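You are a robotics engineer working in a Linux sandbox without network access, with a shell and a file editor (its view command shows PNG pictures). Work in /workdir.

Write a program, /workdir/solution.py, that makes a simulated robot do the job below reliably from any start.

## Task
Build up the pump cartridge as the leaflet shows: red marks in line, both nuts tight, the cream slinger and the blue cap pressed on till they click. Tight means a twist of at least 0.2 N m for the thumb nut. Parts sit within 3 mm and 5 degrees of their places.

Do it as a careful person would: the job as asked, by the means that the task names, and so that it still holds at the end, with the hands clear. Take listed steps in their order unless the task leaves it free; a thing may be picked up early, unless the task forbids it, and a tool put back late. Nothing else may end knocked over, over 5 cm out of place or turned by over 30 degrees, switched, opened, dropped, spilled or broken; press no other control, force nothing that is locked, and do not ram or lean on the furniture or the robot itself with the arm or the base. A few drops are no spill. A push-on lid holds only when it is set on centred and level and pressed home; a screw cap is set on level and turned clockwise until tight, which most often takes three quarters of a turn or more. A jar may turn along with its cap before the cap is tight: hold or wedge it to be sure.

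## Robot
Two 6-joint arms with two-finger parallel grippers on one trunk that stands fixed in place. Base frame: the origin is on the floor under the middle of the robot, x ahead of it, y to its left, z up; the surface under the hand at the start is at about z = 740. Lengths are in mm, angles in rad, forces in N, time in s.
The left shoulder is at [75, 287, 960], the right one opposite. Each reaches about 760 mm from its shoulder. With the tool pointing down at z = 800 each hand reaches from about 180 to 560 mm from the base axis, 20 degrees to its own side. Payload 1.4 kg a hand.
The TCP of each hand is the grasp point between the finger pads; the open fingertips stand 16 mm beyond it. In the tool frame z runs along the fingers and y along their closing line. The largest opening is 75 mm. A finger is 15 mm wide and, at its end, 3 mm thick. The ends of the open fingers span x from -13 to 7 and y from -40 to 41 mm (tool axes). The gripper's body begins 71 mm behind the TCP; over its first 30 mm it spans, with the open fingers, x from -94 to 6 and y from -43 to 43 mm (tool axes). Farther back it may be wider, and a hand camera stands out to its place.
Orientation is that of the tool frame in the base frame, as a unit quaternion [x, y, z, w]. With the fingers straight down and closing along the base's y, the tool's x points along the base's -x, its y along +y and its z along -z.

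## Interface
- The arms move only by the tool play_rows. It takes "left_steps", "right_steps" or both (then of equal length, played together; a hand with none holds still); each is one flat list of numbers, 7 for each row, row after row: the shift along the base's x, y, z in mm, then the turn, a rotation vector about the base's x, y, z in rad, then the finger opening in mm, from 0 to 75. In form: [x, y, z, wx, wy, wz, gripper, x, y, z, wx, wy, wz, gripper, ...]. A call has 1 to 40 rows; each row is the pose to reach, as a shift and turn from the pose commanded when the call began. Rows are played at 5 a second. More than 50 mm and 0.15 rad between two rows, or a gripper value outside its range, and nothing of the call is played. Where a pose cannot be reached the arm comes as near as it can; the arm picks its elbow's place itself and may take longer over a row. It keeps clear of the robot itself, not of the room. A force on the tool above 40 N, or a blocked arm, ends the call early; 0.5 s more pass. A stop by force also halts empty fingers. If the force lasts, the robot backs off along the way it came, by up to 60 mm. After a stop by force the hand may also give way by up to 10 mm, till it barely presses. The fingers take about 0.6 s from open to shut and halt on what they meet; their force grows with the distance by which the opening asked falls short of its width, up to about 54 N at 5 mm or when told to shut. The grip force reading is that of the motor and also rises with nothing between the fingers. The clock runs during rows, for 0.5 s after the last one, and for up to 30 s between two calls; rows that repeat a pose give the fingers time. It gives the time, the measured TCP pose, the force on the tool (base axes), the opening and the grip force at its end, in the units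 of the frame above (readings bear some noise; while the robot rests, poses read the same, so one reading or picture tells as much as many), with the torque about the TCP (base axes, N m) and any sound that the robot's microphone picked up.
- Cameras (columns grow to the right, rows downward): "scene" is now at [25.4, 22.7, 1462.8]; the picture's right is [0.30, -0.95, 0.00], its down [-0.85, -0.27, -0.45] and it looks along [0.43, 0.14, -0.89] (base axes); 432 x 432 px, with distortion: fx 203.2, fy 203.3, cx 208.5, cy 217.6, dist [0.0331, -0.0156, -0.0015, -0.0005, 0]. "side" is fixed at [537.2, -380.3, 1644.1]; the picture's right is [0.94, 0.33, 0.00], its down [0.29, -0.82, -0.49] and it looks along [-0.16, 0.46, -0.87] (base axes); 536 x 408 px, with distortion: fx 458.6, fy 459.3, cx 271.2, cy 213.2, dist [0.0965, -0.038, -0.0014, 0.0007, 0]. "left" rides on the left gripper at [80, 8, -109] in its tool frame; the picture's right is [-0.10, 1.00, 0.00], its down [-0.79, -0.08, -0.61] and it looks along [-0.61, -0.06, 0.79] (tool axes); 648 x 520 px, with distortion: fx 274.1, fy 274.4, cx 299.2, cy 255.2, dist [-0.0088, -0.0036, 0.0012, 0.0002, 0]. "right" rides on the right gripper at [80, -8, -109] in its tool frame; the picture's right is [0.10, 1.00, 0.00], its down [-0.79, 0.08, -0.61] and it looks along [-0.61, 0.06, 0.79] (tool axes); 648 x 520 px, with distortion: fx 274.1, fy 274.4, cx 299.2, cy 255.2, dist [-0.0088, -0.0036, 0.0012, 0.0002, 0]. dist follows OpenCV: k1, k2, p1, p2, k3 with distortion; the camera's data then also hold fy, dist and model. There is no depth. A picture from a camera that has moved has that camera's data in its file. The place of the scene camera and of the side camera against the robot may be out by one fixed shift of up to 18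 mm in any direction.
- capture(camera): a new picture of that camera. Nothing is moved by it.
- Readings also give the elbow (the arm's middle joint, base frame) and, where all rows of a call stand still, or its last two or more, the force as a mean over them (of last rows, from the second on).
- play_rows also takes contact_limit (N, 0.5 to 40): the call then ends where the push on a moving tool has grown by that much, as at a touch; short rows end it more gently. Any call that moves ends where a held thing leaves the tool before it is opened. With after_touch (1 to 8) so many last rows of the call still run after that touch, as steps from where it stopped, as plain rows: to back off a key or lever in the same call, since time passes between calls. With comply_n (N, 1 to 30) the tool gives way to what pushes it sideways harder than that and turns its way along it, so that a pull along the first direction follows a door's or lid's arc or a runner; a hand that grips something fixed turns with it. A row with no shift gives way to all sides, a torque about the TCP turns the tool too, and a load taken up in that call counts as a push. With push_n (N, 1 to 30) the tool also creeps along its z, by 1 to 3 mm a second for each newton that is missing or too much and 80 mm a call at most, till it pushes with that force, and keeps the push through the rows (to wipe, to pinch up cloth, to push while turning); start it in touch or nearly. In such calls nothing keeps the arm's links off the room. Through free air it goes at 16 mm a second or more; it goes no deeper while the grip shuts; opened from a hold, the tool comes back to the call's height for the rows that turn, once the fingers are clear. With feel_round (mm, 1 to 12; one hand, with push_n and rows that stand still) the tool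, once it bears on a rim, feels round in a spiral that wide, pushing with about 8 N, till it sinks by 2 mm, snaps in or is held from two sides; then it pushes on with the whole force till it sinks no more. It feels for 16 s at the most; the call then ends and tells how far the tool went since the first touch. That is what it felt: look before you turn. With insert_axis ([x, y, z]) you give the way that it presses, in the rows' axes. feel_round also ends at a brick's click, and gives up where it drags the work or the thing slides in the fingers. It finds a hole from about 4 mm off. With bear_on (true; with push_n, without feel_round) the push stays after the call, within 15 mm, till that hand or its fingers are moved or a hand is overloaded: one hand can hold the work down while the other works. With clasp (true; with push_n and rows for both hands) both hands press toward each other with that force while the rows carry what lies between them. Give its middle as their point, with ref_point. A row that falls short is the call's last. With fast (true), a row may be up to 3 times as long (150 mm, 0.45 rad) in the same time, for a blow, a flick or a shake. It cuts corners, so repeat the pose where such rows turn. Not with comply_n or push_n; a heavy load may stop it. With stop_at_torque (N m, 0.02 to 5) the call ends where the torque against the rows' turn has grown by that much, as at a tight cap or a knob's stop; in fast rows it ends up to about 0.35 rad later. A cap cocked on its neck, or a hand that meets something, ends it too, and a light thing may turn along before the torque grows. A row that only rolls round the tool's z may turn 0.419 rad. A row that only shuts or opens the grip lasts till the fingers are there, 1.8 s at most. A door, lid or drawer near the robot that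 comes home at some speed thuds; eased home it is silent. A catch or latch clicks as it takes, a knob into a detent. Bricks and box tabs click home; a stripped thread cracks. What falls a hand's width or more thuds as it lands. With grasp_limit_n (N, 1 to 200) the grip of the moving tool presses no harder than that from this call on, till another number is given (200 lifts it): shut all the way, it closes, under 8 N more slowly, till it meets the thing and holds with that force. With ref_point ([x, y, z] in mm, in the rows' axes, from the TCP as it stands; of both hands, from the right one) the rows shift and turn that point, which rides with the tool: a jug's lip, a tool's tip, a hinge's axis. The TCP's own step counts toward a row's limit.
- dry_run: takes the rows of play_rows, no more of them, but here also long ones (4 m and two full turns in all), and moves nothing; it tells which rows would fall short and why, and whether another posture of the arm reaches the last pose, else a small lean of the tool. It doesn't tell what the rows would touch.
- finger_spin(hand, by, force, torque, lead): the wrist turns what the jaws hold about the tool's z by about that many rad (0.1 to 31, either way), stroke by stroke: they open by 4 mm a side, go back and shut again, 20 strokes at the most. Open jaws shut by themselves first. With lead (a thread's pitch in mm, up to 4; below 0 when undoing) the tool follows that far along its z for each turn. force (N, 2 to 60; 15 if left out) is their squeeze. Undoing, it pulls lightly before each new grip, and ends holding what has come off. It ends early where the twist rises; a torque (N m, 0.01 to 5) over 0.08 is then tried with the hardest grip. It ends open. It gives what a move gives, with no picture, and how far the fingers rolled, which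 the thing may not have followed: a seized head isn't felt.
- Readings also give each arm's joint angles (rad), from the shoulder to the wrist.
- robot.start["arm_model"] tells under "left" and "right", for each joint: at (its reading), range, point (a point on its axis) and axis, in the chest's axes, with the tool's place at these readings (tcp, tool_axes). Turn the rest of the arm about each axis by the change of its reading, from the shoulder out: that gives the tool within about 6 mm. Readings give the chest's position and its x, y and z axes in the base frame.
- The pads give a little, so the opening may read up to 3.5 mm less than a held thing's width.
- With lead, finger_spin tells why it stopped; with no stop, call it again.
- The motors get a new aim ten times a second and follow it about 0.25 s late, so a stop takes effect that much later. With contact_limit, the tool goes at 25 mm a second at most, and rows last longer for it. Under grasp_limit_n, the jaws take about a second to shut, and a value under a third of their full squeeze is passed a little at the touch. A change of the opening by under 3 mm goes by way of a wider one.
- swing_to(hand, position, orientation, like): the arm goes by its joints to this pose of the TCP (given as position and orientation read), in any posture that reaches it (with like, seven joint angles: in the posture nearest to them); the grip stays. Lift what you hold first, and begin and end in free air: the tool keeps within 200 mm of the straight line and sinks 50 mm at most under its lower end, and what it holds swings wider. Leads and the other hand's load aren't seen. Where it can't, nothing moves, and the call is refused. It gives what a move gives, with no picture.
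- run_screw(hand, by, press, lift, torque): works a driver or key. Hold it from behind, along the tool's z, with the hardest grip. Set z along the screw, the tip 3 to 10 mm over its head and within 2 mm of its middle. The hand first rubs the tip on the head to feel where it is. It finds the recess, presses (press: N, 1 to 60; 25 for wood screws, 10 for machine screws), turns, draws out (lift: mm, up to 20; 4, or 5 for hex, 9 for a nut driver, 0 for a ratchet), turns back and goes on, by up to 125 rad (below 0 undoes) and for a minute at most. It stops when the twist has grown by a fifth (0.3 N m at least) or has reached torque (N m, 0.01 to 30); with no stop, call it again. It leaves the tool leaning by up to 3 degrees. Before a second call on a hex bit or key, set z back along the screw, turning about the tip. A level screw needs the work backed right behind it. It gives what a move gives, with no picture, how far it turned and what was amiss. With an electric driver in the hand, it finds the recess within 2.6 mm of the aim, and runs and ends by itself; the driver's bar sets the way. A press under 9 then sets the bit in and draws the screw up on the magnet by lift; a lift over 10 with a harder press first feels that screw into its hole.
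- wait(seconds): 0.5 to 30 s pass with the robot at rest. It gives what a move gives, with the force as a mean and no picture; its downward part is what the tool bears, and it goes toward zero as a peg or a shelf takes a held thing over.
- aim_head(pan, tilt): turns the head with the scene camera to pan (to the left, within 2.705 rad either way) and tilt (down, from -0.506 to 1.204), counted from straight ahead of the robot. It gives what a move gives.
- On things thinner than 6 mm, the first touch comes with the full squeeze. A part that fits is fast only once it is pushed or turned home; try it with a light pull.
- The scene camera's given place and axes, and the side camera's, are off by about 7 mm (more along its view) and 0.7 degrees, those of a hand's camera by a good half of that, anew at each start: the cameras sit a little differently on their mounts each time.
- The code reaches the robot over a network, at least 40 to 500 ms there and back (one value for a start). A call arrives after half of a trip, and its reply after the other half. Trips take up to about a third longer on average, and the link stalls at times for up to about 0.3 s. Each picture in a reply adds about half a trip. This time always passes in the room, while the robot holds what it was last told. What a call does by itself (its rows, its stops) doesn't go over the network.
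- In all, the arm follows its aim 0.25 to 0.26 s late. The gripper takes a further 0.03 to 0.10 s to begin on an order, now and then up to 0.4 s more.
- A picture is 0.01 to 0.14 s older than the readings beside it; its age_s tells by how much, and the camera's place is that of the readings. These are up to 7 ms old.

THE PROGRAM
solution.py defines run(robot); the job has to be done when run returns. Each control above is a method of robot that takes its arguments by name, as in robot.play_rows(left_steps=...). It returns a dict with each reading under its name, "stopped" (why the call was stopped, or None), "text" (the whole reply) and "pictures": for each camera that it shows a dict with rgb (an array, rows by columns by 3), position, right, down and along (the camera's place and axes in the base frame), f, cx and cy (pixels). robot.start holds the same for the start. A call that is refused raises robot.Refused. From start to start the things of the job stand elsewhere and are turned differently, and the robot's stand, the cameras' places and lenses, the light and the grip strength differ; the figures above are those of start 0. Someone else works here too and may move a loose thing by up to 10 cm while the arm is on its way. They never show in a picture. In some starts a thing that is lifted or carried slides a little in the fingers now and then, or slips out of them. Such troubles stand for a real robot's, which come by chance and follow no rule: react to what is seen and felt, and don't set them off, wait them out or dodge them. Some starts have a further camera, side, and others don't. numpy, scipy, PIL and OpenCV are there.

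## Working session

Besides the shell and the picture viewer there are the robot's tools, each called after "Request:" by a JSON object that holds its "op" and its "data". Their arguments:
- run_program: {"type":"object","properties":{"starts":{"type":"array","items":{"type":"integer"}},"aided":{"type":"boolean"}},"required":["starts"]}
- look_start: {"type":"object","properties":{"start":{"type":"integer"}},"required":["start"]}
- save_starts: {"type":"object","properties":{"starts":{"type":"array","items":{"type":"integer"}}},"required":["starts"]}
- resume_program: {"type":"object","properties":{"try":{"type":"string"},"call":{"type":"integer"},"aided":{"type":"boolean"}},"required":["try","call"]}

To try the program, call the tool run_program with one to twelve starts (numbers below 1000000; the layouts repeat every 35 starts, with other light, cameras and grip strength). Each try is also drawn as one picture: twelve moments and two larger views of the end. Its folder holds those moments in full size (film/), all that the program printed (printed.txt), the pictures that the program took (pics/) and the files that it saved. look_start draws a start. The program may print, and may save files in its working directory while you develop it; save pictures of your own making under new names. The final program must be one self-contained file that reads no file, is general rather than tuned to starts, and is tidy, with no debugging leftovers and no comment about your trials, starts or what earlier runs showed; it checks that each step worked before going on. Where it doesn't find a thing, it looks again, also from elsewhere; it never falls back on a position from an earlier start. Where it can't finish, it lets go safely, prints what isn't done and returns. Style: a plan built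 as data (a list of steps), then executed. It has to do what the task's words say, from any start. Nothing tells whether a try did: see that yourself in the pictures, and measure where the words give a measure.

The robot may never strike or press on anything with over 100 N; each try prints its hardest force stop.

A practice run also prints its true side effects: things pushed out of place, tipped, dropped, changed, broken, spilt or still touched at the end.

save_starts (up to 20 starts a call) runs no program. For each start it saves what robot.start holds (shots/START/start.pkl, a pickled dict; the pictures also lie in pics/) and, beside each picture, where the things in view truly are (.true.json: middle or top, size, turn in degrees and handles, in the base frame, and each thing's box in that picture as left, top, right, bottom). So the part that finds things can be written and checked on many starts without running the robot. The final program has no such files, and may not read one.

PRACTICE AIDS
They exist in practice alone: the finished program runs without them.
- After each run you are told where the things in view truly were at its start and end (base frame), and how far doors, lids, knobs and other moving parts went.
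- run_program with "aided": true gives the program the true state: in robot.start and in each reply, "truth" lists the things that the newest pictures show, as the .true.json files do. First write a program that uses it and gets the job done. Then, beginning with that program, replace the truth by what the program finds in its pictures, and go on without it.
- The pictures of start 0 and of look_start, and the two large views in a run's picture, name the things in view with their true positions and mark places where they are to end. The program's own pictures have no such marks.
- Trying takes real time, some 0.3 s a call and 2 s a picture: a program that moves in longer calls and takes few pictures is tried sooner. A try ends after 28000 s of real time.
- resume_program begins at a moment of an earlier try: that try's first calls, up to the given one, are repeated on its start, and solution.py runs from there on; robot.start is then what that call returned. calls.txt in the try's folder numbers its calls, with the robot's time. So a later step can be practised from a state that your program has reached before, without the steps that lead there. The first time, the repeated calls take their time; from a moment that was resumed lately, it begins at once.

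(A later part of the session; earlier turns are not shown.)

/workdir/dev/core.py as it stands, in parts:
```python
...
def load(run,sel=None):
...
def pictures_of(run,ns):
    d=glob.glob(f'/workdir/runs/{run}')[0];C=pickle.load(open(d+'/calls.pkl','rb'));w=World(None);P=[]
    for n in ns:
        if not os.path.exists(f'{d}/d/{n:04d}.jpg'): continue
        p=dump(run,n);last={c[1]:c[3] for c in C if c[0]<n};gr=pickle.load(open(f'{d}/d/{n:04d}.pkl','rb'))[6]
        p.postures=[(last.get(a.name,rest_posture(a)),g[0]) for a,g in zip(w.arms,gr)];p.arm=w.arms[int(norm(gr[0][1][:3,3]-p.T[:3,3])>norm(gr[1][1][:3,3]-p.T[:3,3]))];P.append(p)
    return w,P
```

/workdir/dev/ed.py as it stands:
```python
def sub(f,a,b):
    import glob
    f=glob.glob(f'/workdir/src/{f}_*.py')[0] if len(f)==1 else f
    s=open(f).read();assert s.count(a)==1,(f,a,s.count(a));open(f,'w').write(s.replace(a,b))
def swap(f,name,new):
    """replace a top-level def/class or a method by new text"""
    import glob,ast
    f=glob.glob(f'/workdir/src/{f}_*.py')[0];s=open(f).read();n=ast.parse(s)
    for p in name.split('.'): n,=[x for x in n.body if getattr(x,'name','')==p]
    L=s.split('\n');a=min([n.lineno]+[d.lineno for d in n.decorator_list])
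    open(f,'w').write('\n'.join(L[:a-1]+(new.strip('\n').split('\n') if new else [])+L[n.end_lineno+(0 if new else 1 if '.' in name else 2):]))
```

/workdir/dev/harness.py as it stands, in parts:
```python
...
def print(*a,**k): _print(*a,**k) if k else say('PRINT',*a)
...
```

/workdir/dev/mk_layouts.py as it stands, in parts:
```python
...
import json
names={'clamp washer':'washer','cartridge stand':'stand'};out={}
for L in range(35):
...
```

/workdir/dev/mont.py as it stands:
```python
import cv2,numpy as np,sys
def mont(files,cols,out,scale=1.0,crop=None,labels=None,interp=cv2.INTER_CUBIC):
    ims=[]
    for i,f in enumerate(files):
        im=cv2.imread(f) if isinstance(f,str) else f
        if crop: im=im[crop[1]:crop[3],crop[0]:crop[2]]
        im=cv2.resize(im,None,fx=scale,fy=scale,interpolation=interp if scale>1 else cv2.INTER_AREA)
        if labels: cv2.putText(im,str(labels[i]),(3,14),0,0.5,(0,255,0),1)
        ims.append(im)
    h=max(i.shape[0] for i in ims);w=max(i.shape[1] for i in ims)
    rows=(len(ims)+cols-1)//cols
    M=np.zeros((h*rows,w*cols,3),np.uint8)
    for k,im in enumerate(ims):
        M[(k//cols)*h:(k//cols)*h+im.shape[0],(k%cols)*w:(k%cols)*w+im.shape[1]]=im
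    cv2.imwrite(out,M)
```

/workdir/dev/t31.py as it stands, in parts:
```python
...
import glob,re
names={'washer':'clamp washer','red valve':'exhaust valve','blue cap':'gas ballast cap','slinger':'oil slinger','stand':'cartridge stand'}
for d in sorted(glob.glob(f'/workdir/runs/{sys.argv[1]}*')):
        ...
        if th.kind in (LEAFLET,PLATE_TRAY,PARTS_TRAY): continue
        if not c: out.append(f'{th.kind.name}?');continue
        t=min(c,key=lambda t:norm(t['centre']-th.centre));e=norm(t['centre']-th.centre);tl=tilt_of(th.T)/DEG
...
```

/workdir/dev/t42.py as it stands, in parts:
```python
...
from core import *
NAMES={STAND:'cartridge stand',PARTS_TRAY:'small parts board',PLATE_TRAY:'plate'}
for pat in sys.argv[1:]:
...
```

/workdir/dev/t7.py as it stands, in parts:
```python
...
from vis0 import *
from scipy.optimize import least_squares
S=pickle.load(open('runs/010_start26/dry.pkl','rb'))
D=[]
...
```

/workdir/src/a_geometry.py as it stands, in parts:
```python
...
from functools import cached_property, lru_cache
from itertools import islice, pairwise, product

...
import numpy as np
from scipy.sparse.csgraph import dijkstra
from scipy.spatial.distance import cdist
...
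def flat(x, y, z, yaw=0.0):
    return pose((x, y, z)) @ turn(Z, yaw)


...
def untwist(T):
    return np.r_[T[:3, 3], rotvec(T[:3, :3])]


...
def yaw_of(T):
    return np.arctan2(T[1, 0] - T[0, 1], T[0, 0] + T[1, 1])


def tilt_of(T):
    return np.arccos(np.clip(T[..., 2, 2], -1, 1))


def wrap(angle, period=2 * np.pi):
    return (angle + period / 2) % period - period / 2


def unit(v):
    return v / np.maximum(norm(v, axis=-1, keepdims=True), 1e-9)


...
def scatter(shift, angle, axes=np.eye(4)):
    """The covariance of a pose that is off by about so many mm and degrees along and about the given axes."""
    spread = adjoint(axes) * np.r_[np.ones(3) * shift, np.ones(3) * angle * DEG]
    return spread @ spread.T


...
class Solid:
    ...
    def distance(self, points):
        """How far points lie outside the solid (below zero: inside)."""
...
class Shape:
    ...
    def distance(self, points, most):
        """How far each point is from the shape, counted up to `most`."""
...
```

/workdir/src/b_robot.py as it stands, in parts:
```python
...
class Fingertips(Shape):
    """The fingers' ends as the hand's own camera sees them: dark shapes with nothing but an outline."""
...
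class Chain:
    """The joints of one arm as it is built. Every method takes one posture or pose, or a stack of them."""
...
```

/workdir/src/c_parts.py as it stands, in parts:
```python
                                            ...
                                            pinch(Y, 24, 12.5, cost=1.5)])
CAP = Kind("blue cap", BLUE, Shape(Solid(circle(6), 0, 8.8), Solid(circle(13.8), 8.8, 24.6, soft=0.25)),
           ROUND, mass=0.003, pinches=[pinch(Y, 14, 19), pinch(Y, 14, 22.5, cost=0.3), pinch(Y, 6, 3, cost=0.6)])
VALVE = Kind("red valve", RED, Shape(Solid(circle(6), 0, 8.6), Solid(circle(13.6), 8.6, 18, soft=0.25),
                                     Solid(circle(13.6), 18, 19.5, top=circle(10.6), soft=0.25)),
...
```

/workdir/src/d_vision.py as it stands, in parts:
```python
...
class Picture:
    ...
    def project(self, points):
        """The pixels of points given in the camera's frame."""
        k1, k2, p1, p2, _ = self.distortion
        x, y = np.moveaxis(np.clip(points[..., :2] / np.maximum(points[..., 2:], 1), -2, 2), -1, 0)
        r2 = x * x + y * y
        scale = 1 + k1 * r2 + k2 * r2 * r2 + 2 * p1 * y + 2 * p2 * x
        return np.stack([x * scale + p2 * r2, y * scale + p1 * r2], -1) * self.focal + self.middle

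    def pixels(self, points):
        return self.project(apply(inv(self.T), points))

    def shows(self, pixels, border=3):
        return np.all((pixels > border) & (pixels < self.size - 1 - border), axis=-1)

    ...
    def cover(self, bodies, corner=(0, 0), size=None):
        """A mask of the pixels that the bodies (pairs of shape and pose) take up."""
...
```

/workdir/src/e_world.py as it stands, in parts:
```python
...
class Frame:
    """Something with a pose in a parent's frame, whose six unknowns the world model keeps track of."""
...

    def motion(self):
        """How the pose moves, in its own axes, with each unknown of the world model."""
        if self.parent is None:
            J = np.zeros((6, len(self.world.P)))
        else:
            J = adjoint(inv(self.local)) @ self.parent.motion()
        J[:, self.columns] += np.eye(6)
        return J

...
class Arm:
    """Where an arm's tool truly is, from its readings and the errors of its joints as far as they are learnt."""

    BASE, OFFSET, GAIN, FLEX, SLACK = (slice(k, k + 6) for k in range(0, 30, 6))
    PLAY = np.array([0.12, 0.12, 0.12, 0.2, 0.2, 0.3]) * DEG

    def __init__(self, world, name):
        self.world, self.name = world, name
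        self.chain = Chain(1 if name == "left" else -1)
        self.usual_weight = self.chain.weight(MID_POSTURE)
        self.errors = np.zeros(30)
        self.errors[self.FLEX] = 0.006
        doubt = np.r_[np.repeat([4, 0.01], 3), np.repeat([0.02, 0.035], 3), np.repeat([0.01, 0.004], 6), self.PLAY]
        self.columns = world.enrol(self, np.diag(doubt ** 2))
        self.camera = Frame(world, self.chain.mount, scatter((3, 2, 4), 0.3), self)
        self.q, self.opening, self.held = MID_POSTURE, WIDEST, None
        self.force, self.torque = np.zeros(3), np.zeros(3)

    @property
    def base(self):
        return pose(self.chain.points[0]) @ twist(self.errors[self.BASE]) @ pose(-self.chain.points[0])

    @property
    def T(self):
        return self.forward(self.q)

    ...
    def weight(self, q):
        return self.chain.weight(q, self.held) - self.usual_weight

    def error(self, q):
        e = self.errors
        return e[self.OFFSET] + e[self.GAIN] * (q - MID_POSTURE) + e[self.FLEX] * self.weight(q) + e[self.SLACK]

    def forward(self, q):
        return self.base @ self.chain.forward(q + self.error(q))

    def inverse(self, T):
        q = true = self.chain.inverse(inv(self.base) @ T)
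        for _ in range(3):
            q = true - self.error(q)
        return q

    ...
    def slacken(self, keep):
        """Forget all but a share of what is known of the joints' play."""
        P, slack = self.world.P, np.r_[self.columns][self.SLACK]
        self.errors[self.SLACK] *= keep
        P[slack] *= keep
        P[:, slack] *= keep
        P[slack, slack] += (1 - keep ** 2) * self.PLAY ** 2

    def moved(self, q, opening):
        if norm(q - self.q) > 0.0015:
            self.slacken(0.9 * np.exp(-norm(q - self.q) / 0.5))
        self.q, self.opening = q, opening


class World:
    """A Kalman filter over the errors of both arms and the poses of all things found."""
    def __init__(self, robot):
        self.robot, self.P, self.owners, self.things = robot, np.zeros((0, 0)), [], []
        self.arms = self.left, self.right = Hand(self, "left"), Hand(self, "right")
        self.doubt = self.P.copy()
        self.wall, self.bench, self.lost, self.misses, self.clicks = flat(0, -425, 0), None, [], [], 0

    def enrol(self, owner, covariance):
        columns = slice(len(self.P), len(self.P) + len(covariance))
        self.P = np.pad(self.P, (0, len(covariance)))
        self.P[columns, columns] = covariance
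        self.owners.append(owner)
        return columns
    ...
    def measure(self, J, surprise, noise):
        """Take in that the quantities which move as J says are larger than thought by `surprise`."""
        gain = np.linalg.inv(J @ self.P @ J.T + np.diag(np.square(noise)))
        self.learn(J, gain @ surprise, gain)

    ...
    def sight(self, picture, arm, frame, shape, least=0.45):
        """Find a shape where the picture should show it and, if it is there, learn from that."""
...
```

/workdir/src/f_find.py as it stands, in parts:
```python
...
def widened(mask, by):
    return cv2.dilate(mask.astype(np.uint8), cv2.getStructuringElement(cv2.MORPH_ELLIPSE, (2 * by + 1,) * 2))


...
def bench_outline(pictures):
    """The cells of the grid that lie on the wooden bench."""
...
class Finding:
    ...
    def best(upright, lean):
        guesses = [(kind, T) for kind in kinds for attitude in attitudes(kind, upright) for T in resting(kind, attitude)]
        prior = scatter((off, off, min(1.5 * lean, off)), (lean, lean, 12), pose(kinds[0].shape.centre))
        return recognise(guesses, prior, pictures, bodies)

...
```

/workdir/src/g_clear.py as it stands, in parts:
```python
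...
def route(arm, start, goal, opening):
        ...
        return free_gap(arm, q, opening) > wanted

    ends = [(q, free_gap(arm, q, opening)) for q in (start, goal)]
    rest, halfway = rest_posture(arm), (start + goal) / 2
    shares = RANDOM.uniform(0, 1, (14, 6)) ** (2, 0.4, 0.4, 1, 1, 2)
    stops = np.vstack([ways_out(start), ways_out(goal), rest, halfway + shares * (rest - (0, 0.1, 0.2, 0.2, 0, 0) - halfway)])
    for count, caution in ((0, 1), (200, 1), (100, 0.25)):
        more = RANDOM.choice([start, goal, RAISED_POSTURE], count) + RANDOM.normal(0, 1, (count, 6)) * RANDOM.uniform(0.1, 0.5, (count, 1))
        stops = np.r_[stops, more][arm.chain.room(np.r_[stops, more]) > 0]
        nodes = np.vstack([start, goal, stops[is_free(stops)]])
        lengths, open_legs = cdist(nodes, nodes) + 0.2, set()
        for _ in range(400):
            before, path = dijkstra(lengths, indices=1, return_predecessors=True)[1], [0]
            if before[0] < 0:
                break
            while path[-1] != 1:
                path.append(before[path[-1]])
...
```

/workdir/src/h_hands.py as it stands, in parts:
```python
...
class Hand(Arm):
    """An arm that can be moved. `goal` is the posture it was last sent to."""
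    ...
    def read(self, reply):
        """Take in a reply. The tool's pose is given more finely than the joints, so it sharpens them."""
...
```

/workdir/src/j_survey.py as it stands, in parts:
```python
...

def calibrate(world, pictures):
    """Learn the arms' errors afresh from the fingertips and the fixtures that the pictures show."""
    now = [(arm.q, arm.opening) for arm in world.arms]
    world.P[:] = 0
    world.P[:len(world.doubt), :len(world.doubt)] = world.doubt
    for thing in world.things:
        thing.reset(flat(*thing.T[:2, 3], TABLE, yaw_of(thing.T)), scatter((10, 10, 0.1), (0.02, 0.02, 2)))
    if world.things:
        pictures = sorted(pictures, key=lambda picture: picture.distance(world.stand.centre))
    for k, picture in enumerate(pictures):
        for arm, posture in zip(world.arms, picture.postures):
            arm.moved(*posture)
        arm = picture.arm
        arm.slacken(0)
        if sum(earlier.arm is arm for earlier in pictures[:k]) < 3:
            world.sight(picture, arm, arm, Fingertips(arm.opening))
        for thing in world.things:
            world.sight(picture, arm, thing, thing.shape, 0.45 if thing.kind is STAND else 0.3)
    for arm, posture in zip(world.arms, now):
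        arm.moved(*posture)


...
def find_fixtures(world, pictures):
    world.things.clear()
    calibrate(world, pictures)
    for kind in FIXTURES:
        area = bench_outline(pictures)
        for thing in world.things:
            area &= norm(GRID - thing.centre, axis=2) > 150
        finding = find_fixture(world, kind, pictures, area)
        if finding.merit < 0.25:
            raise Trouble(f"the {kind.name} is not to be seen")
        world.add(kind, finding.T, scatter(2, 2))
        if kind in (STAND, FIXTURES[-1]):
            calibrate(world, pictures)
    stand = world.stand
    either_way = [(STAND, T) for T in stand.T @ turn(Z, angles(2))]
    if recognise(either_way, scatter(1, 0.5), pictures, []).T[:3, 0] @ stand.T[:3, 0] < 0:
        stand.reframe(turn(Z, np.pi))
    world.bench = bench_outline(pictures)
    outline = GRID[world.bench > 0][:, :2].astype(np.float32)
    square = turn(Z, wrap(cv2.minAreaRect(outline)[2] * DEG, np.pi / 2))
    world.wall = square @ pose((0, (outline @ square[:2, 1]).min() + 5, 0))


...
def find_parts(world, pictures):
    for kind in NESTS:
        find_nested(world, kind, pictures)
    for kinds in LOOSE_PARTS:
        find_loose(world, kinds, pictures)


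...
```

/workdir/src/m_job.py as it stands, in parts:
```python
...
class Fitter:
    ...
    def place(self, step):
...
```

```bash
cd /workdir/dev; cp -r ../src /tmp/src_before31; cat > e1.py <<'E'
from ed import *
sub('e','''    PLAY = np.array([0.12, 0.12, 0.12, 0.2, 0.2, 0.3]) * DEG

    def __init__(self, world, name):
        self.world, self.name = world, name
        self.chain = Chain(1 if name == "left" else -1)
        self.usual_weight = self.chain.weight(MID_POSTURE)
        self.errors = np.zeros(30)
        self.errors[self.FLEX] = 0.006
        doubt = np.r_[np.repeat([4, 0.01], 3), np.repeat([0.02, 0.035], 3), np.repeat([0.01, 0.004], 6), self.PLAY]
        self.columns = world.enrol(self, np.diag(doubt ** 2))
        self.camera = Frame(world, self.chain.mount, scatter((3, 2, 4), 0.3), self)
        self.q, self.opening, self.held = MID_POSTURE, WIDEST, None
        self.force, self.torque = np.zeros(3), np.zeros(3)
''','''    WRIST = slice(9, 12)
    UNITS = np.r_[np.ones(3), np.full(9, DEG), np.repeat([0.01, 0.001, DEG], 6)]
    USUAL = UNITS * np.ravel([(0, 0, 0, 0, -0.9, 0), (0, 0.8, 0, 0.5, 0, 0), (0, -0.5, 0.25, 0.45, -0.4, 0),
                              (0, 1.5, 0, 10, 6.8, 1), (0, 0, 0, 0, 0, 0)])
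    SPREAD = UNITS * np.ravel([(3, 3, 2.5, 0.3, 0.4, 0.3), (0.5, 0.6, 0.6, 3.2, 2.3, 2.6), (0.4, 0.4, 0.6, 0.4, 0.3, 0.2),
                               (1.2, 1, 1.2, 2, 2, 2), (0.12, 0.12, 0.12, 0.2, 0.2, 0.3)])

    def __init__(self, world, name):
        self.world, self.name = world, name
        self.chain = Chain(1 if name == "left" else -1)
        self.usual_weight = self.chain.weight(MID_POSTURE)
        self.q, self.opening, self.held = MID_POSTURE, WIDEST, None
        self.force, self.torque = np.zeros(3), np.zeros(3)
        self.errors = self.columns = self.camera = None

    def enrol(self):
        """Begin with the usual errors. The wrist's offsets turn the tool but hardly shift it when it points down."""
        side, spread = self.chain.side, np.diag(self.SPREAD)
        spread[:3, self.WRIST] = [(229, -22, 0), (0, -103 * side, 43 * side), (-38, -15, -7)] * self.SPREAD[self.WRIST]
        self.errors, self.columns = self.USUAL.copy(), self.world.enrol(self, spread @ spread.T)
        self.camera = Frame(self.world, self.chain.mount, scatter((2.7, 2.7, 4.7), 0.3), self)
''')
sub('e','(1 - keep ** 2) * self.PLAY ** 2','(1 - keep ** 2) * self.SPREAD[self.SLACK] ** 2')
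sub('e','''        self.robot, self.P, self.owners, self.things = robot, np.zeros((0, 0)), [], []
        self.arms = self.left, self.right = Hand(self, "left"), Hand(self, "right")
        self.doubt = self.P.copy()
        self.wall, self.bench, self.lost, self.misses, self.clicks = flat(0, -425, 0), None, [], [], 0
''','''        self.arms = self.left, self.right = Hand(self, "left"), Hand(self, "right")
        self.robot, self.wall, self.bench, self.lost, self.misses, self.clicks = robot, flat(0, -425, 0), None, [], [], 0
        self.start_afresh()

    def start_afresh(self):
        self.P, self.owners, self.things = np.zeros((0, 0)), [], []
        for arm in self.arms:
            arm.enrol()
''')
swap('j','calibrate','''
def replay(world, pictures):
    """Go through earlier pictures, with the model's arms put where they were for each."""
    now = [(arm.q, arm.opening) for arm in world.arms]
    for picture in pictures:
        for arm, posture in zip(world.arms, picture.postures):
            arm.moved(*posture)
        picture.arm.slacken(0)
        world.place(picture, picture.arm)
        yield picture
    for arm, posture in zip(world.arms, now):
        arm.moved(*posture)


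def common_rays(pictures):
    """Features that two of the pictures show: the numbers of these two, and the ray in each camera's frame."""
    sift, pairs, rays = cv2.SIFT_create(500, contrastThreshold=0.015), [], []
    found = [sift.detectAndCompute(p.rgb, 1 - widened(p.cover(p.grippers), 15)) for p in pictures]
    for (a, (points, marks)), (b, (others, other_marks)) in combinations(enumerate(found), 2):
        if min(len(points), len(others)) > 1 and pictures[a].distance(pictures[b].T[:3, 3]) < 230:
            matches = [best for best, next_best in cv2.BFMatcher().knnMatch(marks, other_marks, 2)
                       if best.distance < 0.7 * next_best.distance]
            pairs += [(a, b)] * len(matches)
            rays += [(pictures[a].ray(points[m.queryIdx].pt), pictures[b].ray(others[m.trainIdx].pt)) for m in matches]
    return np.reshape(pairs, (-1, 2)).astype(int).T, np.reshape(rays, (-1, 2, 3, 1)).swapaxes(0, 1)


def learn_wrist(arm, pictures):
    """Learn how the camera sits from the fingertips, then the wrist's offsets from making common rays meet."""
    world, wrist = arm.world, np.r_[arm.columns][arm.WRIST]
    for picture in replay(world, pictures[:3]):
        world.sight(picture, arm, arm, Fingertips(arm.opening))
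    pairs, rays = common_rays(pictures)
    q = np.array([arm.q + arm.error(arm.q) for _ in replay(world, pictures)])

    def misses(offsets):
        cameras = (arm.chain.forward(q + np.r_[0, 0, 0, offsets]) @ arm.camera.local)[pairs]
        one, other = (cameras[..., :3, :3] @ rays)[..., 0]
        across = unit(np.cross(cameras[1, :, :3, 3] - cameras[0, :, :3, 3], one))
        return np.r_[(across * other).sum(1), 0.02 * offsets]

    offsets = np.zeros(3)
    for scale in (0.05, 0.02, 0.008):
        offsets = least_squares(misses, offsets, loss="cauchy", f_scale=scale).x
    world.measure(np.eye(len(world.P))[wrist], offsets, np.full(3, (1 + 30 / (len(pairs[0]) + 1)) * DEG))
''')
sub('a','from itertools import islice, pairwise, product','from itertools import combinations, islice, pairwise, product')
sub('a','from scipy.sparse.csgraph','from scipy.optimize import least_squares\nfrom scipy.sparse.csgraph')
sub('d','''    def pixels(self, points):''','''    def ray(self, pixel):
        """The direction, in the camera's frame, of what a pixel shows."""
        ray = Z.copy()
        for _ in range(3):
            ray[:2] += (pixel - self.project(ray)) / self.focal
        return unit(ray)

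    def pixels(self, points):''')
sub('j','''    world.things.clear()
    calibrate(world, pictures)
    for kind in FIXTURES:
        area = bench_outline(pictures)
''','''    world.start_afresh()
    for arm in world.arms:
        learn_wrist(arm, [picture for picture in pictures if picture.arm is arm])
    for kind in FIXTURES:
        area = bench_outline(list(replay(world, pictures)))
''')
sub('j','''        world.add(kind, finding.T, scatter(2, 2))
        if kind in (STAND, FIXTURES[-1]):
            calibrate(world, pictures)
    stand = world.stand
''','''        thing = world.add(kind, flat(*finding.T[:2, 3], TABLE, yaw_of(finding.T)), scatter((10, 10, 0.1), (0.02, 0.02, 2)))
        for picture in replay(world, sorted(pictures, key=lambda picture: picture.distance(thing.centre))):
            world.sight(picture, picture.arm, thing, thing.shape, 0.45 if kind is STAND else 0.3)
    stand, pictures = world.stand, list(replay(world, pictures))
''')
E
python e1.py; cat > t52.py <<'E'
"""offline: wrist offsets from features against those learnt in the run"""
from core import *
import core
for d in sorted(sum((glob.glob(f'/workdir/runs/{p}') for p in sys.argv[1:]),[])):
    run=d.split('/')[-1]
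    if not os.path.exists(d+'/calls.pkl'): continue
    w,P=pictures_of(run,range(1,34));cks=sorted(glob.glob(d+'/ck_*.pkl'));old=pickle.load(open(cks[-1],'rb'))[0].world if cks else None
    for k,a in enumerate(w.arms):
        t=time.time();own=[p for p in P if p.arm is a];learn_wrist(a,own)
        print(run[-3:],a.name[0],len(own),len(common_rays(own)[0][0]),(a.errors[9:12]/DEG).round(1),a.errors[:3].round(),old and ((old.arms[k].errors[9:12]/DEG).round(1),old.arms[k].errors[:3].round()),round(time.time()-t,1),flush=True)
E
python t52.py '030*' '028*'
```

```text
129 l 9 491 [2.8 1.1 1.9] [ 9. -1. -2.] (array([2.5, 1.1, 1.8]), array([ 5., -0.,  1.])) 1.2
129 r 6 349 [-1.   0.7  0.2] [-6.  1.  1.] (array([-0.8,  1.1,  0.4]), array([-5., -1.,  3.])) 0.9
130 l 9 520 [ 0.2  0.1 -0.7] [-1. -1.  0.] (array([-0.8, -0. , -1.2]), array([-6.,  4.,  4.])) 1.3
130 r 6 226 [ 4.5 -0.8  3. ] [16. -4. -3.] (array([ 5. , -0.6,  3.8]), array([ 5., -2.,  0.])) 0.8
131 l 9 543 [ 1.  -0.8 -0.2] [ 2.  1. -0.] (array([ 0.4, -1.3, -0.8]), array([ 2., -0.,  3.])) 1.3
131 r 6 386 [-0.8  0.6 -0.9] [-5.  2.  1.] (array([-1. ,  0.8, -1. ]), array([-3., -1.,  0.])) 1.0
132 l 9 530 [-0.3 -0.2  0.4] [-3.  1.  1.] (array([-1.5, -0.4,  0. ]), array([1., 1., 6.])) 1.5
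132 r 6 314 [-3.3  1.1  2.4] [-16.   0.   2.] (array([-3.3,  1.1,  2.5]), array([-5., -2.,  1.])) 0.9
133 l 9 550 [-1.   0.2 -4.1] [-6. -3.  1.] (array([-1.8,  0. , -5.2]), array([-4., -1.,  5.])) 1.3
133 r 6 276 [-0.5  0.8  0.1] [-4.  1.  0.] (array([ 0. ,  0.9, -0.3]), array([0., 3., 1.])) 0.9
134 l 9 408 [-0.3  0.8 -0.5] [-4. -2.  0.] (array([-0.9,  0.8, -1.1]), array([-1., -3.,  4.])) 1.3
134 r 6 287 [-1.   1.7 -1.6] [-7.  4.  1.] (array([-0.4,  2.4, -2. ]), array([1., 1., 1.])) 0.9
135 l 9 570 [-3.5  2.1  0.1] [-17.  -4.   2.] (array([-3.7,  2.2, -0.3]), array([-6.,  2.,  3.])) 1.4
135 r 6 249 [ 4.  -0.7 -0.3] [14. -1. -2.] (array([ 4.7, -0.6, -0.3]), array([10.,  1., -0.])) 0.9
136 l 9 410 [6.2 2.  1.1] [22. -3. -4.] (array([7.2, 2.1, 0.9]), array([  5., -10.,  -3.])) 1.3
136 r 6 299 [-3.2  0.7 -1.3] [-15.   2.   2.] (array([-3.2,  0.9, -1.5]), array([-23.,  -7.,   3.])) 0.9
137 l 9 549 [0.5 1.3 2.8] [-0. -0. -1.] (array([-0.1,  1.4,  2.9]), array([1., 3., 2.])) 1.4
137 r 6 272 [ 3.3 -1.3  3.8] [11. -5. -2.] (array([ 3.4, -1.3,  4.7]), array([ 2., -7.,  2.])) 1.0
138 l 9 433 [ 0.2 -0.9  0.1] [-1.  2.  0.] (array([-0.7, -1.3, -0.3]), array([2., 1., 5.])) 1.6
138 r 6 221 [ 1.  -0.6  1.3] [ 2. -2. -0.] (array([ 1.5, -0.6,  1.3]), array([ 1., -4.,  0.])) 1.1
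139 l 9 417 [ 2.7 -1.1 -3.1] [ 9. -0. -1.] (array([ 2.8, -1.5, -4.1]), array([ 3.,  0., -1.])) 1.3
139 r 6 310 [-1.7 -0.3  0.7] [-9. -1.  1.] (array([-1.8, -0.2,  0.9]), array([-2., -2.,  2.])) 0.9
140 l 9 638 [ 0.7 -0.8  2.7] [ 1.  3. -0.] (array([-0.1, -1.1,  2.7]), array([ 2., -1.,  4.])) 1.5
140 r 6 471 [-2.8  1.6 -0.4] [-14.   3.   2.] (array([-2.6,  2. , -0.3]), array([-2., -4.,  2.])) 1.0
143 l 9 422 [ 3.7 -0.6  1.7] [13.  2. -2.] (array([ 2.9, -1. ,  1.7]), array([4., 1., 3.])) 1.3
143 r 6 275 [-1.2 -0.5 -0.1] [-7. -1.  1.] (array([-2. , -0.4,  0.1]), array([-8., -5.,  4.])) 0.9
144 l 9 398 [ 2.1 -2.4  0.4] [ 7.  5. -0.] (array([ 2.2, -3.1,  0.4]), array([-2.,  4.,  3.])) 1.4
144 r 6 221 [ 3.1 -0.7  0.9] [11. -2. -2.] (array([ 3.5, -0.9,  0.8]), array([ 5., -5., -1.])) 1.0
149 l 9 560 [-0.2 -0.1 -0.8] [-3. -0.  1.] (array([-1.4, -0.4, -1.5]), array([-1.,  5.,  4.])) 1.4
149 r 6 285 [ 0.8 -2.4  1.7] [ 2. -6.  0.] (array([ 0.6, -3. ,  1.8]), array([ 2., -2.,  1.])) 1.0
152 l 9 494 [4.3 0.  0.5] [15.  0. -3.] (array([ 4. , -0.1,  0.3]), array([ 8.,  1., -0.])) 1.5
152 r 6 296 [-3.  -2.7 -0.5] [-13.  -4.   3.] (array([-3.2, -3. , -0.8]), array([-6., -3.,  4.])) 1.0
155 l 9 463 [ 0.5 -1.   1.7] [0. 3. 0.] (array([ 0.6, -1.3,  1.3]), array([1., 3., 3.])) 1.5
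155 r 6 292 [-0.7 -1.9  0.5] [-4. -4.  1.] (array([-0.3, -1.9,  1. ]), array([-1., -6.,  1.])) 1.1
156 l 9 486 [-5.6  0.3  1.6] [-24.   1.   4.] (array([-5.8,  0.2,  1.4]), array([-11.,   2.,   4.])) 1.5
156 r 6 311 [ 1.  -0.8 -3.3] [2. 1. 0.] (array([ 1.5, -0.9, -4. ]), array([5., 2., 1.])) 1.1
158 l 9 443 [ 0.7 -0.5  1.6] [ 1.  2. -0.] (array([ 0.4, -0.7,  1.4]), array([-0.,  2.,  2.])) 1.4
158 r 6 220 [ 3.9  0.7 -3.3] [13.  4. -2.] (array([ 3.8,  0.8, -4. ]), array([ 7.,  1., -2.])) 0.9
162 l 9 466 [0.4 1.9 0.2] [-1. -3. -0.] (array([ 0.1,  2.2, -0.2]), array([-1., -4.,  4.])) 1.7
162 r 6 272 [ 0.5  0.7 -1.3] [-0.  2. -0.] (array([ 0.6,  0.7, -1.6]), array([-3., -1.,  1.])) 1.3
163 l 9 441 [ 2.3  0.9 -2.6] [ 7. -4. -1.] (array([ 2.5,  1. , -3.2]), array([ 4., -6., -0.])) 1.8
163 r 6 293 [-1.   2.7  0. ] [-7.  5.  0.] (array([-1.6,  3.4, -0.2]), array([-6.,  1.,  2.])) 1.3
168 l 9 584 [-1.2  0.2 -4.3] [-7. -4.  2.] (array([-1.6, -0. , -5.3]), array([-2.,  1.,  4.])) 1.9
168 r 6 250 [-0.9  0.8  0. ] [-6.  1.  1.] (array([-0.8,  0.8, -0.1]), array([7., 4., 4.])) 1.2
171 l 9 351 [6.1 1.9 0.8] [22. -3. -4.] (array([7.2, 2.1, 0.7]), array([10., -9., -6.])) 1.4
171 r 6 356 [-2.8  0.8 -1.4] [-13.   2.   2.] (array([-3. ,  0.9, -1.5]), array([-17.,  -5.,   2.])) 1.0
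174 l 9 472 [ 2.6 -1.  -2.9] [ 9. -0. -1.] (array([ 2.8, -1.4, -4.2]), array([ 3., -1., -0.])) 1.6
174 r 6 301 [-1.3 -0.   1.1] [-7. -1.  1.] (array([-1.6, -0.2,  1.3]), array([-6., -3.,  2.])) 1.3
```

```bash
cd /workdir/dev; python - <<'E'
from ed import *
sub('j','(1 + 30 / (len(pairs[0]) + 1))','(0.7 + 30 / (len(pairs[0]) + 1))')
E
cat > t53.py <<'E'
"""offline: the survey without close looks, against the truth"""
from core import *
import core
names={'washer':'clamp washer','red valve':'exhaust valve','blue cap':'gas ballast cap','slinger':'oil slinger','stand':'cartridge stand'}
core.close_looks=lambda *a,**k:(CL.append(1),[])[1];CL=[];M=[]
_ff=core.find_fixture
def ff(*a): r=_ff(*a);M.append(round(r.merit,2));return r
core.find_fixture=ff
for d in sorted(sum((glob.glob(f'/workdir/runs/{p}') for p in sys.argv[1:]),[])):
    run=d.split('/')[-1];t=time.time();CL.clear();M.clear()
    w,P=pictures_of(run,range(1,34));tr=[t for p in P for t in p.truth or []]
    try: find_fixtures(w,P)
    except Trouble as e: print(run,e,M);continue
    q=[np.mean([w.sight(p,p.arm,th,th.shape,9).quality for p in replay(w,sorted(P,key=lambda p:p.distance(th.centre))[:4])]).round(2) for th in w.things];list(replay(w,P))
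    find_parts(w,P);out=[];E=[]
    for th in w.things:
        c=[t for t in tr if t['name']==names.get(th.kind.name,th.kind.name)]
        if th.kind in (LEAFLET,PLATE_TRAY,PARTS_TRAY): continue
        if not c: out.append(f'{th.kind.name}?');continue
        x=min(c,key=lambda t:norm(t['centre']-th.centre));e=norm((x['centre']-th.centre)[:2]);tl=tilt_of(th.T)/DEG;E.append(e)
        if th.kind is STAND: out.append(f"stand {e:.1f} {wrap(yaw_of(th.T)/DEG-x['yaw'],360):.1f}")
        elif e>8 or abs(tl-x['tilt'])>10 and not(th.kind.reversible and abs(180-tl-x['tilt'])<10): out.append(f"{th.kind.name} e={e:.0f} tilt {tl:.0f}/{x['tilt']}")
    print(run[-3:],*M,'|',*q,'|',len(w.things),'close',len(CL),f'med {np.median(E):.1f}','; '.join(out),round(time.time()-t),flush=True)
E
(python t53.py '030*' '029*' > /tmp/o1 2>&1 &) ; timeout 570 python t53.py '028*' ; cat /tmp/o1
```

```text
129 0.77 0.88 0.7 0.7 | 0.78 0.87 0.83 0.67 | 24 close 12 med 2.3 stand 2.5 0.5; thumb nut?; thumb nut?; slinger?; blue cap?; red valve e=8 tilt 0/90 39
130 0.68 0.42 0.79 0.72 | 0.34 0.74 0.92 0.75 | 24 close 4 med 2.2 stand 4.2 0.1; thumb nut?; thumb nut?; slinger?; blue cap?; red valve? 29
131 0.73 0.57 0.75 0.7 | 0.78 0.82 0.91 0.57 | 24 close 2 med 2.4 stand 2.1 -0.2; thumb nut?; thumb nut?; slinger?; blue cap?; red valve? 27
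132 0.75 0.83 0.77 0.67 | 0.67 0.8 0.84 0.64 | 24 close 6 med 2.3 stand 2.4 -0.1; thumb nut?; thumb nut?; slinger?; blue cap?; red valve? 38
133 0.76 0.73 0.71 0.65 | 0.16 0.91 0.89 0.75 | 24 close 6 med 2.9 stand 2.6 -0.1; thumb nut?; thumb nut?; slinger?; blue cap?; red valve? 34
134 0.81 0.74 0.69 0.76 | 0.69 0.83 0.83 0.74 | 24 close 3 med 1.2 stand 0.5 0.2; thumb nut?; thumb nut?; slinger?; blue cap?; red valve? 28
135 0.79 0.52 0.78 0.55 | 0.69 0.88 0.89 0.86 | 24 close 1 med 1.3 stand 1.5 0.4; slinger?; blue cap? 28
136 0.69 0.59 0.73 0.72 | 0.68 0.8 0.82 0.7 | 24 close 5 med 2.1 stand 3.1 0.3; thumb nut?; thumb nut?; slinger?; blue cap?; red valve? 41
137 0.75 0.59 0.72 0.52 | 0.77 0.85 0.87 0.61 | 23 close 12 med 4.0 stand 4.0 0.0; thumb nut?; thumb nut?; slinger?; blue cap?; red valve?; short vane e=6 tilt 0/90 39
138 0.69 0.85 0.8 0.6 | 0.62 0.84 0.82 0.72 | 24 close 6 med 1.8 stand 1.8 -0.2; thumb nut e=352 tilt 0/90; slinger?; blue cap? 36
139 0.73 0.64 0.76 0.83 | 0.65 0.83 0.84 0.79 | 24 close 6 med 1.9 stand 2.3 -0.3; thumb nut?; thumb nut?; slinger?; blue cap? 32
140 0.8 0.73 0.68 0.57 | 0.7 0.78 0.82 0.76 | 24 close 3 med 1.8 stand 1.8 -0.2; slinger?; blue cap? 33
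Traceback (most recent call last):
  File "/workdir/dev/t53.py", line 12, in <module>
    try: find_fixtures(w,P)
         ~~~~~~~~~~~~~^^^^^
  File "/workdir/src/j_survey.py", line 161, in find_fixtures
    learn_wrist(arm, [picture for picture in pictures if picture.arm is arm])
    ~~~~~~~~~~~^^^^^^^^^^^^^^^^^^^^^^^^^^^^^^^^^^^^^^^^^^^^^^^^^^^^^^^^^^^^^^
  File "/workdir/src/j_survey.py", line 71, in learn_wrist
    offsets = least_squares(misses, offsets, loss="cauchy", f_scale=scale).x
              ~~~~~~~~~~~~~^^^^^^^^^^^^^^^^^^^^^^^^^^^^^^^^^^^^^^^^^^^^^^^
  File "/workdir/src/j_survey.py", line 64, in misses
    cameras = (arm.chain.forward(q + np.r_[0, 0, 0, offsets]) @ arm.camera.local)[pairs]
                                 ~~^~~~~~~~~~~~~~~~~~~~~~~~~
ValueError: operands could not be broadcast together with shapes (0,) (6,) 
```

```bash
cd /workdir/dev; (python t53.py '030*' > /tmp/o1 2>&1 &) ; cat > t54.py <<'E'
from core import *
import core
_s=World.sight
def s(w,p,a,f,sh,least=.45):
    b=inv(a.camera.T)@f.T;r=_s(w,p,a,f,sh,least)
    if r.seen: print(p.n,a.name[0],getattr(getattr(f,'kind',0),'name','fing'),f'q={r.quality:.2f} n={r.seen:.0f}',(untwist(inv(b)@inv(a.camera.T)@f.T)/np.repeat([1,DEG],3)).round(1))
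    return r
World.sight=s
w,P=pictures_of(sys.argv[1],range(1,34));find_fixtures(w,P);th=w.stand
for p in replay(w,sorted(P,key=lambda p:p.distance(th.centre))[:4]): w.sight(p,p.arm,th,th.shape,9)
E
python t54.py '028*133'
```

```text
3 l fing q=0.75 n=373 [-0.6 -2.   4.6 -0.4 -0.1  0.2]
5 l fing q=0.76 n=373 [-0.1 -0.   0.2 -0.  -0.   0. ]
7 l fing q=0.75 n=373 [-0.1 -0.   0.1 -0.  -0.   0. ]
22 r fing q=0.79 n=424 [-1.6  0.3 -1.5  0.1 -0.  -0.3]
24 r fing q=0.80 n=424 [-0.1 -0.   0.1 -0.  -0.  -0. ]
26 r fing q=0.77 n=423 [-0.1  0.   0.1  0.  -0.  -0. ]
3 l stand q=0.68 n=1382 [ 1.7 -1.2 -1.6  0.8  0.8  0. ]
5 l stand q=0.67 n=1879 [-4.  -2.8  1.6 -0.4  0.5  0.3]
19 l stand q=0.68 n=916 [ 3.8  4.   2.   0.2 -0.7 -0.1]
28 r stand q=0.63 n=1764 [-0.6  1.4 -4.6  0.4 -0.3 -0.5]
30 r stand q=0.69 n=1196 [ 0.2 -0.2  0.7 -0.   0.  -0. ]
26 r stand q=0.73 n=130 [-2.4 -0.5  2.3  0.   0.3  0.1]
17 l stand q=0.56 n=860 [ 3.2  3.2  0.6  0.2 -0.2 -0.2]
32 r stand q=0.70 n=162 [ 2.4  3.9 -0.8  0.1 -0.2 -0.3]
22 r stand q=0.55 n=309 [-3.4 -2.   3.5 -0.1  0.5  0.1]
9 l leaflet q=0.78 n=843 [10.3 -2.6  2.7 -0.2 -0.3 -0.3]
11 l leaflet q=0.86 n=750 [-4.2 -7.4  0.6 -0.5  0.2 -0.1]
13 l leaflet q=0.87 n=597 [ 0.1  0.8  1.7  0.1 -0.2  0.2]
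7 l leaflet q=0.90 n=742 [ 0.6  1.1  1.5 -0.  -0.2  0.2]
3 l leaflet q=0.68 n=446 [-0.8  1.6 -1.6 -0.1  0.2  0.2]
28 r leaflet q=0.87 n=520 [-2.  -2.5  6.4  0.1 -0.3  0.1]
26 r leaflet q=0.86 n=843 [-0.2 -0.8  2.7  0.2  0.1 -0. ]
5 l leaflet q=0.96 n=236 [ 0.1  0.4  0.3  0.1 -0.  -0. ]
15 l leaflet q=0.53 n=572 [ 3.9  2.8  0.6 -0.1 -0.   0.5]
17 l leaflet q=0.91 n=171 [-0.5 -1.   0.2  0.1 -0.  -0.2]
24 r leaflet q=0.69 n=931 [ 3.6 -2.   1.6  0.  -0.1 -0.4]
32 r leaflet q=0.62 n=491 [-0.3 -1.6 -1.8 -0.2  0.1 -0. ]
22 r leaflet q=0.85 n=182 [ 1.  -0.3  1.1  0.1 -0.1 -0.1]
26 r parts tray q=0.88 n=706 [-0.9  1.7 -0.8 -0.   0.2  0.1]
28 r parts tray q=0.90 n=682 [-0.1 -0.7 -0.6 -0.2  0.1 -0.1]
7 l parts tray q=0.91 n=736 [-3.   1.   0.7 -0.   0.4  0.1]
32 r parts tray q=0.88 n=1366 [ 2.  -3.   1.1 -0.1 -0.2 -0.2]
30 r parts tray q=0.88 n=1259 [-1.6  0.6 -0.2  0.   0.2  0. ]
24 r parts tray q=0.72 n=527 [-0.6 -2.9 -0.8 -0.2  0.2 -0.2]
5 l parts tray q=0.79 n=1212 [-3.5 -0.7  1.6 -0.1  0.3 -0.1]
9 l parts tray q=0.72 n=719 [-1.4 -0.2 -0.5 -0.   0.3  0.1]
22 r parts tray q=0.75 n=1286 [-2.6  1.1  0.3  0.1  0.2  0.1]
3 l parts tray q=0.67 n=840 [ 0.1 -1.   2.8 -0.3 -0.  -0.1]
11 l parts tray q=0.69 n=92 [-0.2  1.4 -1.4  0.2  0.1  0. ]
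19 l parts tray q=0.57 n=768 [-0.4 -0.9  0.7 -0.1  0.1  0. ]
13 l plate tray q=0.73 n=586 [-1.3 -1.4 -0.3  0.1  0.   0. ]
15 l plate tray q=0.79 n=533 [-0.8  0.4 -1.6  0.   0.1  0.2]
11 l plate tray q=0.68 n=444 [-0.2  0.7  0.3  0.  -0.   0. ]
17 l plate tray q=0.76 n=1071 [ 1.5  1.   0.7  0.2  0.  -0. ]
19 l plate tray q=0.60 n=1191 [ 0.2  0.8  0.5  0.1 -0.  -0.1]
28 r plate tray q=0.72 n=461 [ 0.3 -1.  -1.7 -0.1  0.1 -0.1]
30 r plate tray q=0.66 n=664 [-0.9  0.4  0.5  0.1  0.1 -0.1]
3 l stand q=0.65 n=1385 [-0.  0.  0. -0.  0.  0.]
```

```bash
cd /workdir; cat /tmp/o1; for d in runs/030*; do echo $d $(tail -1 $d/log.txt) $(tail -1 $d/calls.txt | cut -c1-80); done; cat dev/sm.py; cat dev/lg; cat dev/t48.py; cat dev/cl.py
```

```text
runs/030_start143 772 end real 2833s cpu 164s 772 1925.4 s capture
runs/030_start144 917 end real 3389s cpu 285s 917 2376.8 s capture
runs/030_start149 1107 end real 4002s cpu 280s 1107 3111.4 s capture
runs/030_start152 685 end real 2969s cpu 178s 685 1896.2 s capture
runs/030_start155 616 end real 1927s cpu 256s 616 1519.6 s capture
runs/030_start156 649 end real 2301s cpu 230s 649 1821.2 s capture
runs/030_start158 764 end real 3180s cpu 149s 764 2050.6 s capture
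runs/030_start162 861 end real 3718s cpu 178s 861 2347.2 s capture
runs/030_start163 877 end real 3486s cpu 227s 877 2446.9 s capture
runs/030_start168 1023 end real 3491s cpu 218s 1023 2522.9 s capture
runs/030_start171 351 end real 1173s cpu 150s 351 919.2 s capture
runs/030_start174 894 end real 3297s cpu 253s 894 2568.1 s capture
import sys,glob,re,itertools
for pat in sys.argv[1:]:
  for d in sorted(glob.glob(f'/workdir/runs/{pat}')):
    out=[];last=''
    for l in open(d+'/log.txt'):
        n=l[:4].strip();t=l[5:].strip()
        if 'checkpoint' in t:
            m=re.search(r'checkpoint (\w+)',t);last=m[1]
            if last=='survey': out.append((n,'sv'))
            continue
        if 'torque grew' in t and '!!' in t: t='TQ'
        elif '!!' in t and 'left the tool' in t: t='SLIP'+('+thud' if 'thud' in t else '')
        elif 'left the tool' in t and 'PRINT' in t: continue
        elif '!!' in t: t='!'+re.sub(r"play_rows|None|heard: |[\[\]']|the commanded pose is now the measured one",'',t[2:]).strip()[:90]
        elif 'GAVE' in t or 'PRINT' in t: t=f'[{last}+]'+t.replace('PRINT trying again:','').replace('PRINT','').replace('the ','').replace('Trouble','')[:70]
        elif 'end real' in t: pass
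        elif re.match(r'\w+(\.\w+)*(Error|Stopped|Trouble|TimeUp)',l): n='';t=l.strip()[:100]
        else: continue
        out.append((n,t))
    print('##',d.split('/')[-1],end=': ')
    for t,g in itertools.groupby(out,key=lambda o:o[1]):
        g=list(g);print(g[0][0],t+(f' x{len(g)}' if len(g)>1 else ''),end='; ')
    print()
#!/bin/bash
# lg run from to [pattern]
awk -v a=$2 -v b=$3 '$1+0>=a && $1+0<=b' /workdir/runs/$1/log.txt | grep -E "${4:-.}" | grep -v "settle" | sed -e 's/  */ /g' -e 's/\[ /[/g' -e 's/ \]/]/g' -e 's/\[0\.[0-9]s\]//' -e 's/Fitter\.//' -e 's/\. / /g' -e 's/\.\]/]/g' -e 's/-0\b\([^.]\)/0\1/g' | cut -c1-${W:-150}
from core import *
for f in sorted(glob.glob('/workdir/runs/030*/stop_*.pkl')):
    a,g,P=pickle.load(open(f,'rb'));P=np.array(P);w=a.world;o=w.other(a)
    def parts(q):
        links,sizes=link_balls(a,q);tools=a.chain.forward(q);hand=apply(tools,spread(HAND_CORNERS,a.opening)),HAND_CORNERS[:,3]
        return np.round([body_gap((links[...,1:,:],sizes[1:]),w.obstacles()),body_gap((hand[0]+50*Z,hand[1]+5),[(BASE_PLATE,flat(0,0,50))]),ball_gap(hand,(COLUMNS[:,:3],COLUMNS[:,3]+8)),ball_gap((links[...,3:,:],sizes[3:]),(COLUMNS[:,:3],COLUMNS[:,3])),ball_gap(hand,(links[...,:5,:],sizes[:5])),mutual_gap(a,q,o,o.q),body_gap(hand_balls(a,q,a.opening),w.obstacles())])
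    print(f[23:],a.name[0],a.held and a.held.kind.name,'q',a.q,'T',a.T[:3,3].round(),'from',a.forward(g)[:3,3].round(),'to',a.forward(P[-1])[:3,3].round(),parts(a.q),a.errors[:3].round(),(a.errors[9:12]/DEG).round(1))
import sys;sys.path.insert(0,'/workdir/dev')
from core import *
np.set_printoptions(suppress=True,precision=1,linewidth=200)
C=pickle.load(open(f'/workdir/runs/{sys.argv[1]}/calls.pkl','rb'))
f=lambda v,p=1:' '.join(f'{x:.{p}f}' for x in v)
for spec in sys.argv[2:]:
  a,b=map(int,spec.split('-'));T0=None
  for n,name,cq,q,F,M,goal,held in C:
    if a<=n<=b:
        ch=Chain(1 if name=='left' else -1);T,K=ch.forward(q),ch.forward(cq);T0=T if T0 is None else T0
        print(n,name[0],'d',f(T[:3,3]-T0[:3,3]),'yaw',f([yaw_of(T@inv(T0))],2),'| lead',f(K[:3,3]-T[:3,3]),f([yaw_of(K@inv(T))],3),'F',f(F,0),'Mz',f(M[2:],2),'lean',round(180-tilt_of(T)/DEG))
```

```bash
cd /workdir/dev; cat /tmp/o1; pgrep -af t53; cat > e2.py <<'E'
from ed import *
sub('e','''    def motion(self):
        T, base = self.T, self.base''','''    def true_posture(self, q):
        """The posture in which an arm with no errors would have its tool where this one has it at q."""
        return self.chain.inverse(self.forward(q))

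    def room(self, q):
        return np.minimum(self.chain.room(q), self.chain.room(self.true_posture(q)))

    def motion(self):
        T, base = self.T, self.base''')
import re,glob
for f in glob.glob('/workdir/src/[g-m]_*.py'):
    s=open(f).read();t=re.sub(r'\b(arm|self|giver|taker)\.chain\.room\(',r'\1.room(',s);print(f,s.count('.chain.room('),t.count('.chain.room('));open(f,'w').write(t)
E
python e2.py; python sm.py '030*'
```

```text
/workdir/src/k_handle.py 0 0
/workdir/src/g_clear.py 2 0
/workdir/src/i_grips.py 3 0
/workdir/src/j_survey.py 0 0
/workdir/src/h_hands.py 2 0
/workdir/src/m_job.py 2 0
## 030_start143: 51 sv; 221 [6+] fingers shut to 0.0 mm and missed middle plate; 520 TQ x14; 705 !snap x2; 772 end real 2833s cpu 164s; 
## 030_start144: 111 sv; 131 !stopped in row 29 (right hand): the arm was blocked;  stopped in row 29 (right hand): the ; 133 [survey+] stopped in row 29 (right hand): arm was blocked; commanded pose is no; 233 [3+] tall rotor is not where it was; 321 !"left hand out of reach, approached as far as the arm can: row 8 (row 8: the arm would mee; 321 [6+] left arm fell short; 327 [6+] middle plate is not where it was; 358 [7+] left arm cannot go straight there; 442 [10+] fingers shut to 8.4 mm and missed short vane; 621 TQ x5; 658 [15+] thumb nut is not where it was; 782 TQ x3; 845 !snap x2; 917 end real 3389s cpu 285s; 
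## 030_start149: 75 sv; 108 [stand+] dowel pin is not where it was; 158 [1+] dowel pin is not where it was; 292 [1+] no dowel pin is to be seen x2; 422 [1+]GAVE UP dowel pin ('no dowel pin is to be seen'); 504 [4+] long vane does not go in x2; 751 [12+] washer is not where it was x2; 872 TQ x5; 959 SLIP; 961 [15+] thumb nut does not come tight; 966 SLIP; 968 [15+] thumb nut does not come tight; 973 TQ; 975 [15+] thumb nut does not come tight; 980 TQ; 1034 !snap x2; 1107 end real 4002s cpu 280s; 
## 030_start152: 69 sv; 343 [11+] left arm cannot go straight there; 486 TQ x7; 626 !snap x2; 685 end real 2969s cpu 178s; 
## 030_start155: 57 sv; 72 [survey+] end cover is not where it was; 177 [1+] dowel pin does not go in; 287 [6+] middle plate is not where it was x3; 604 SLIP; 604 [6+]GAVE UP middle plate Stopped('stopped in row 6 (left hand): held thing; 616 end real 1927s cpu 256s; 
## 030_start156: 70 !stopped in row 16 (left hand): the arm was blocked (hand on something outside);  stopped i; 70 [+] stopped in row 16 (left hand): arm was blocked (hand on something out; 145 sv; 178 [stand+] dowel pin does not go in x2; 318 [3+] stand is not where it was; 398 [5+] long vane does not go in; 416 [5+] stand is not where it was x2; 548 [7+] thin stator ring does not go in; 565 SLIP; 606 [7+] thin stator ring does not go in; 637 [7+]GAVE UP thin stator ring ('thin stator ring does not go home'); 649 end real 2301s cpu 230s; 
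## 030_start158: 45 sv; 130 [1+] dowel pin does not go in; 499 TQ x5; 568 [15+] thumb nut does not go in; 619 TQ x5; 706 !snap x2; 764 end real 3180s cpu 149s; 
## 030_start162: 75 sv; 321 [8+] short rotor is not where it was; 392 [9+] short vane does not go in x2; 618 TQ x6; 677 [15+] right arm cannot go straight there; 723 TQ x5; 803 !snap x2; 861 end real 3718s cpu 178s; 
## 030_start163: 81 sv; 361 [10+] fingers shut to 8.0 mm and missed short vane; 373 [10+] fingers shut to 8.5 mm and missed short vane; 535 TQ x8; 643 SLIP; 645 [15+] thumb nut does not come tight; 650 TQ; 699 [17+] fingers shut to 0.0 mm and missed slinger; 708 [17+] no hand can get at it x2; 722 [17+]GAVE UP slinger ('no hand can get at it'); 746 !snap; 786 [19+] red valve does not go in x2; 877 end real 3486s cpu 227s; 
## 030_start168: 33 [+] leaflet is not to be seen; 71 sv; 435 TQ x10; 595 !snap; 603 [18+] blue cap is not where it was; 662 !"left hand out of reach, approached as far as the arm can: row 1 (row 1: the arm would mee; 665 !"left hand out of reach, approached as far as the arm can: row 2 (row 2: the arm would mee; 665 [18+] left arm fell short; 667 !"left hand out of reach, approached as far as the arm can: row 5 (row 5: the arm would mee; 667 [18+] left arm fell short; 669 !"left hand out of reach, approached as far as the arm can: row 4 (row 4: the arm would mee; 669 [18+]GAVE UP blue cap Stopped('left arm fell short'); 671 !"left hand out of reach, approached as far as the arm can: row 4 (row 4: the arm would mee; 690 [19+] red valve does not go home; 692 !pop, pop; 693 !thud, thud; 702 [19+] red valve is not where it was; 854 [19+] no grip was found from which red valve can be fitted; 1005 [19+]GAVE UP red valve ('no grip was found from which red valve can be fitt; 1023 end real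 3491s cpu 218s; 
## 030_start171: 70 sv; 121 [1+] dowel pin is not where it was x3; 157 [1+]GAVE UP dowel pin ('dowel pin is not where it was'); 208 [3+] fingers shut to 14.3 mm and missed tall rotor; 220 [3+] fingers shut to 14.4 mm and missed tall rotor; 315 [6+] fingers shut to 0.0 mm and missed middle plate; 324 [6+] no hand can get at it; 338 SLIP; 346 [6+]GAVE UP middle plate ('no hand can get at it'); 351 end real 1173s cpu 150s; 
## 030_start174: 57 sv; 349 [9+] short vane is not where it was; 371 [9+] fingers shut to 0.0 mm and missed short vane; 482 !stopped in row 2 (left hand): the force on the tool passed its limit at 40 N (the readings; 482 [9+] stopped in row 2 (left hand): force on tool passed its limit at 40 N ; 486 [9+]GAVE UP short vane ('short vane is not where it was'); 501 [10+] short vane is not where it was; 521 !stopped in row 1 (left hand): the force on the tool passed its limit at 40 N (the readings; 521 [10+] stopped in row 1 (left hand): force on tool passed its limit at 40 N ; 525 [10+] short vane is not where it was; 562 !stopped in row 2 (left hand): the force on the tool passed its limit at 40 N (the readings; 562 [10+]GAVE UP short vane Stopped('stopped in row 2 (left hand): force on too; 622 [13+] right arm cannot go straight there; 689 TQ x6; 780 SLIP; 782 [15+] thumb nut does not come tight; 787 TQ; 834 !snap x2; 894 end real 3297s cpu 253s; 
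```

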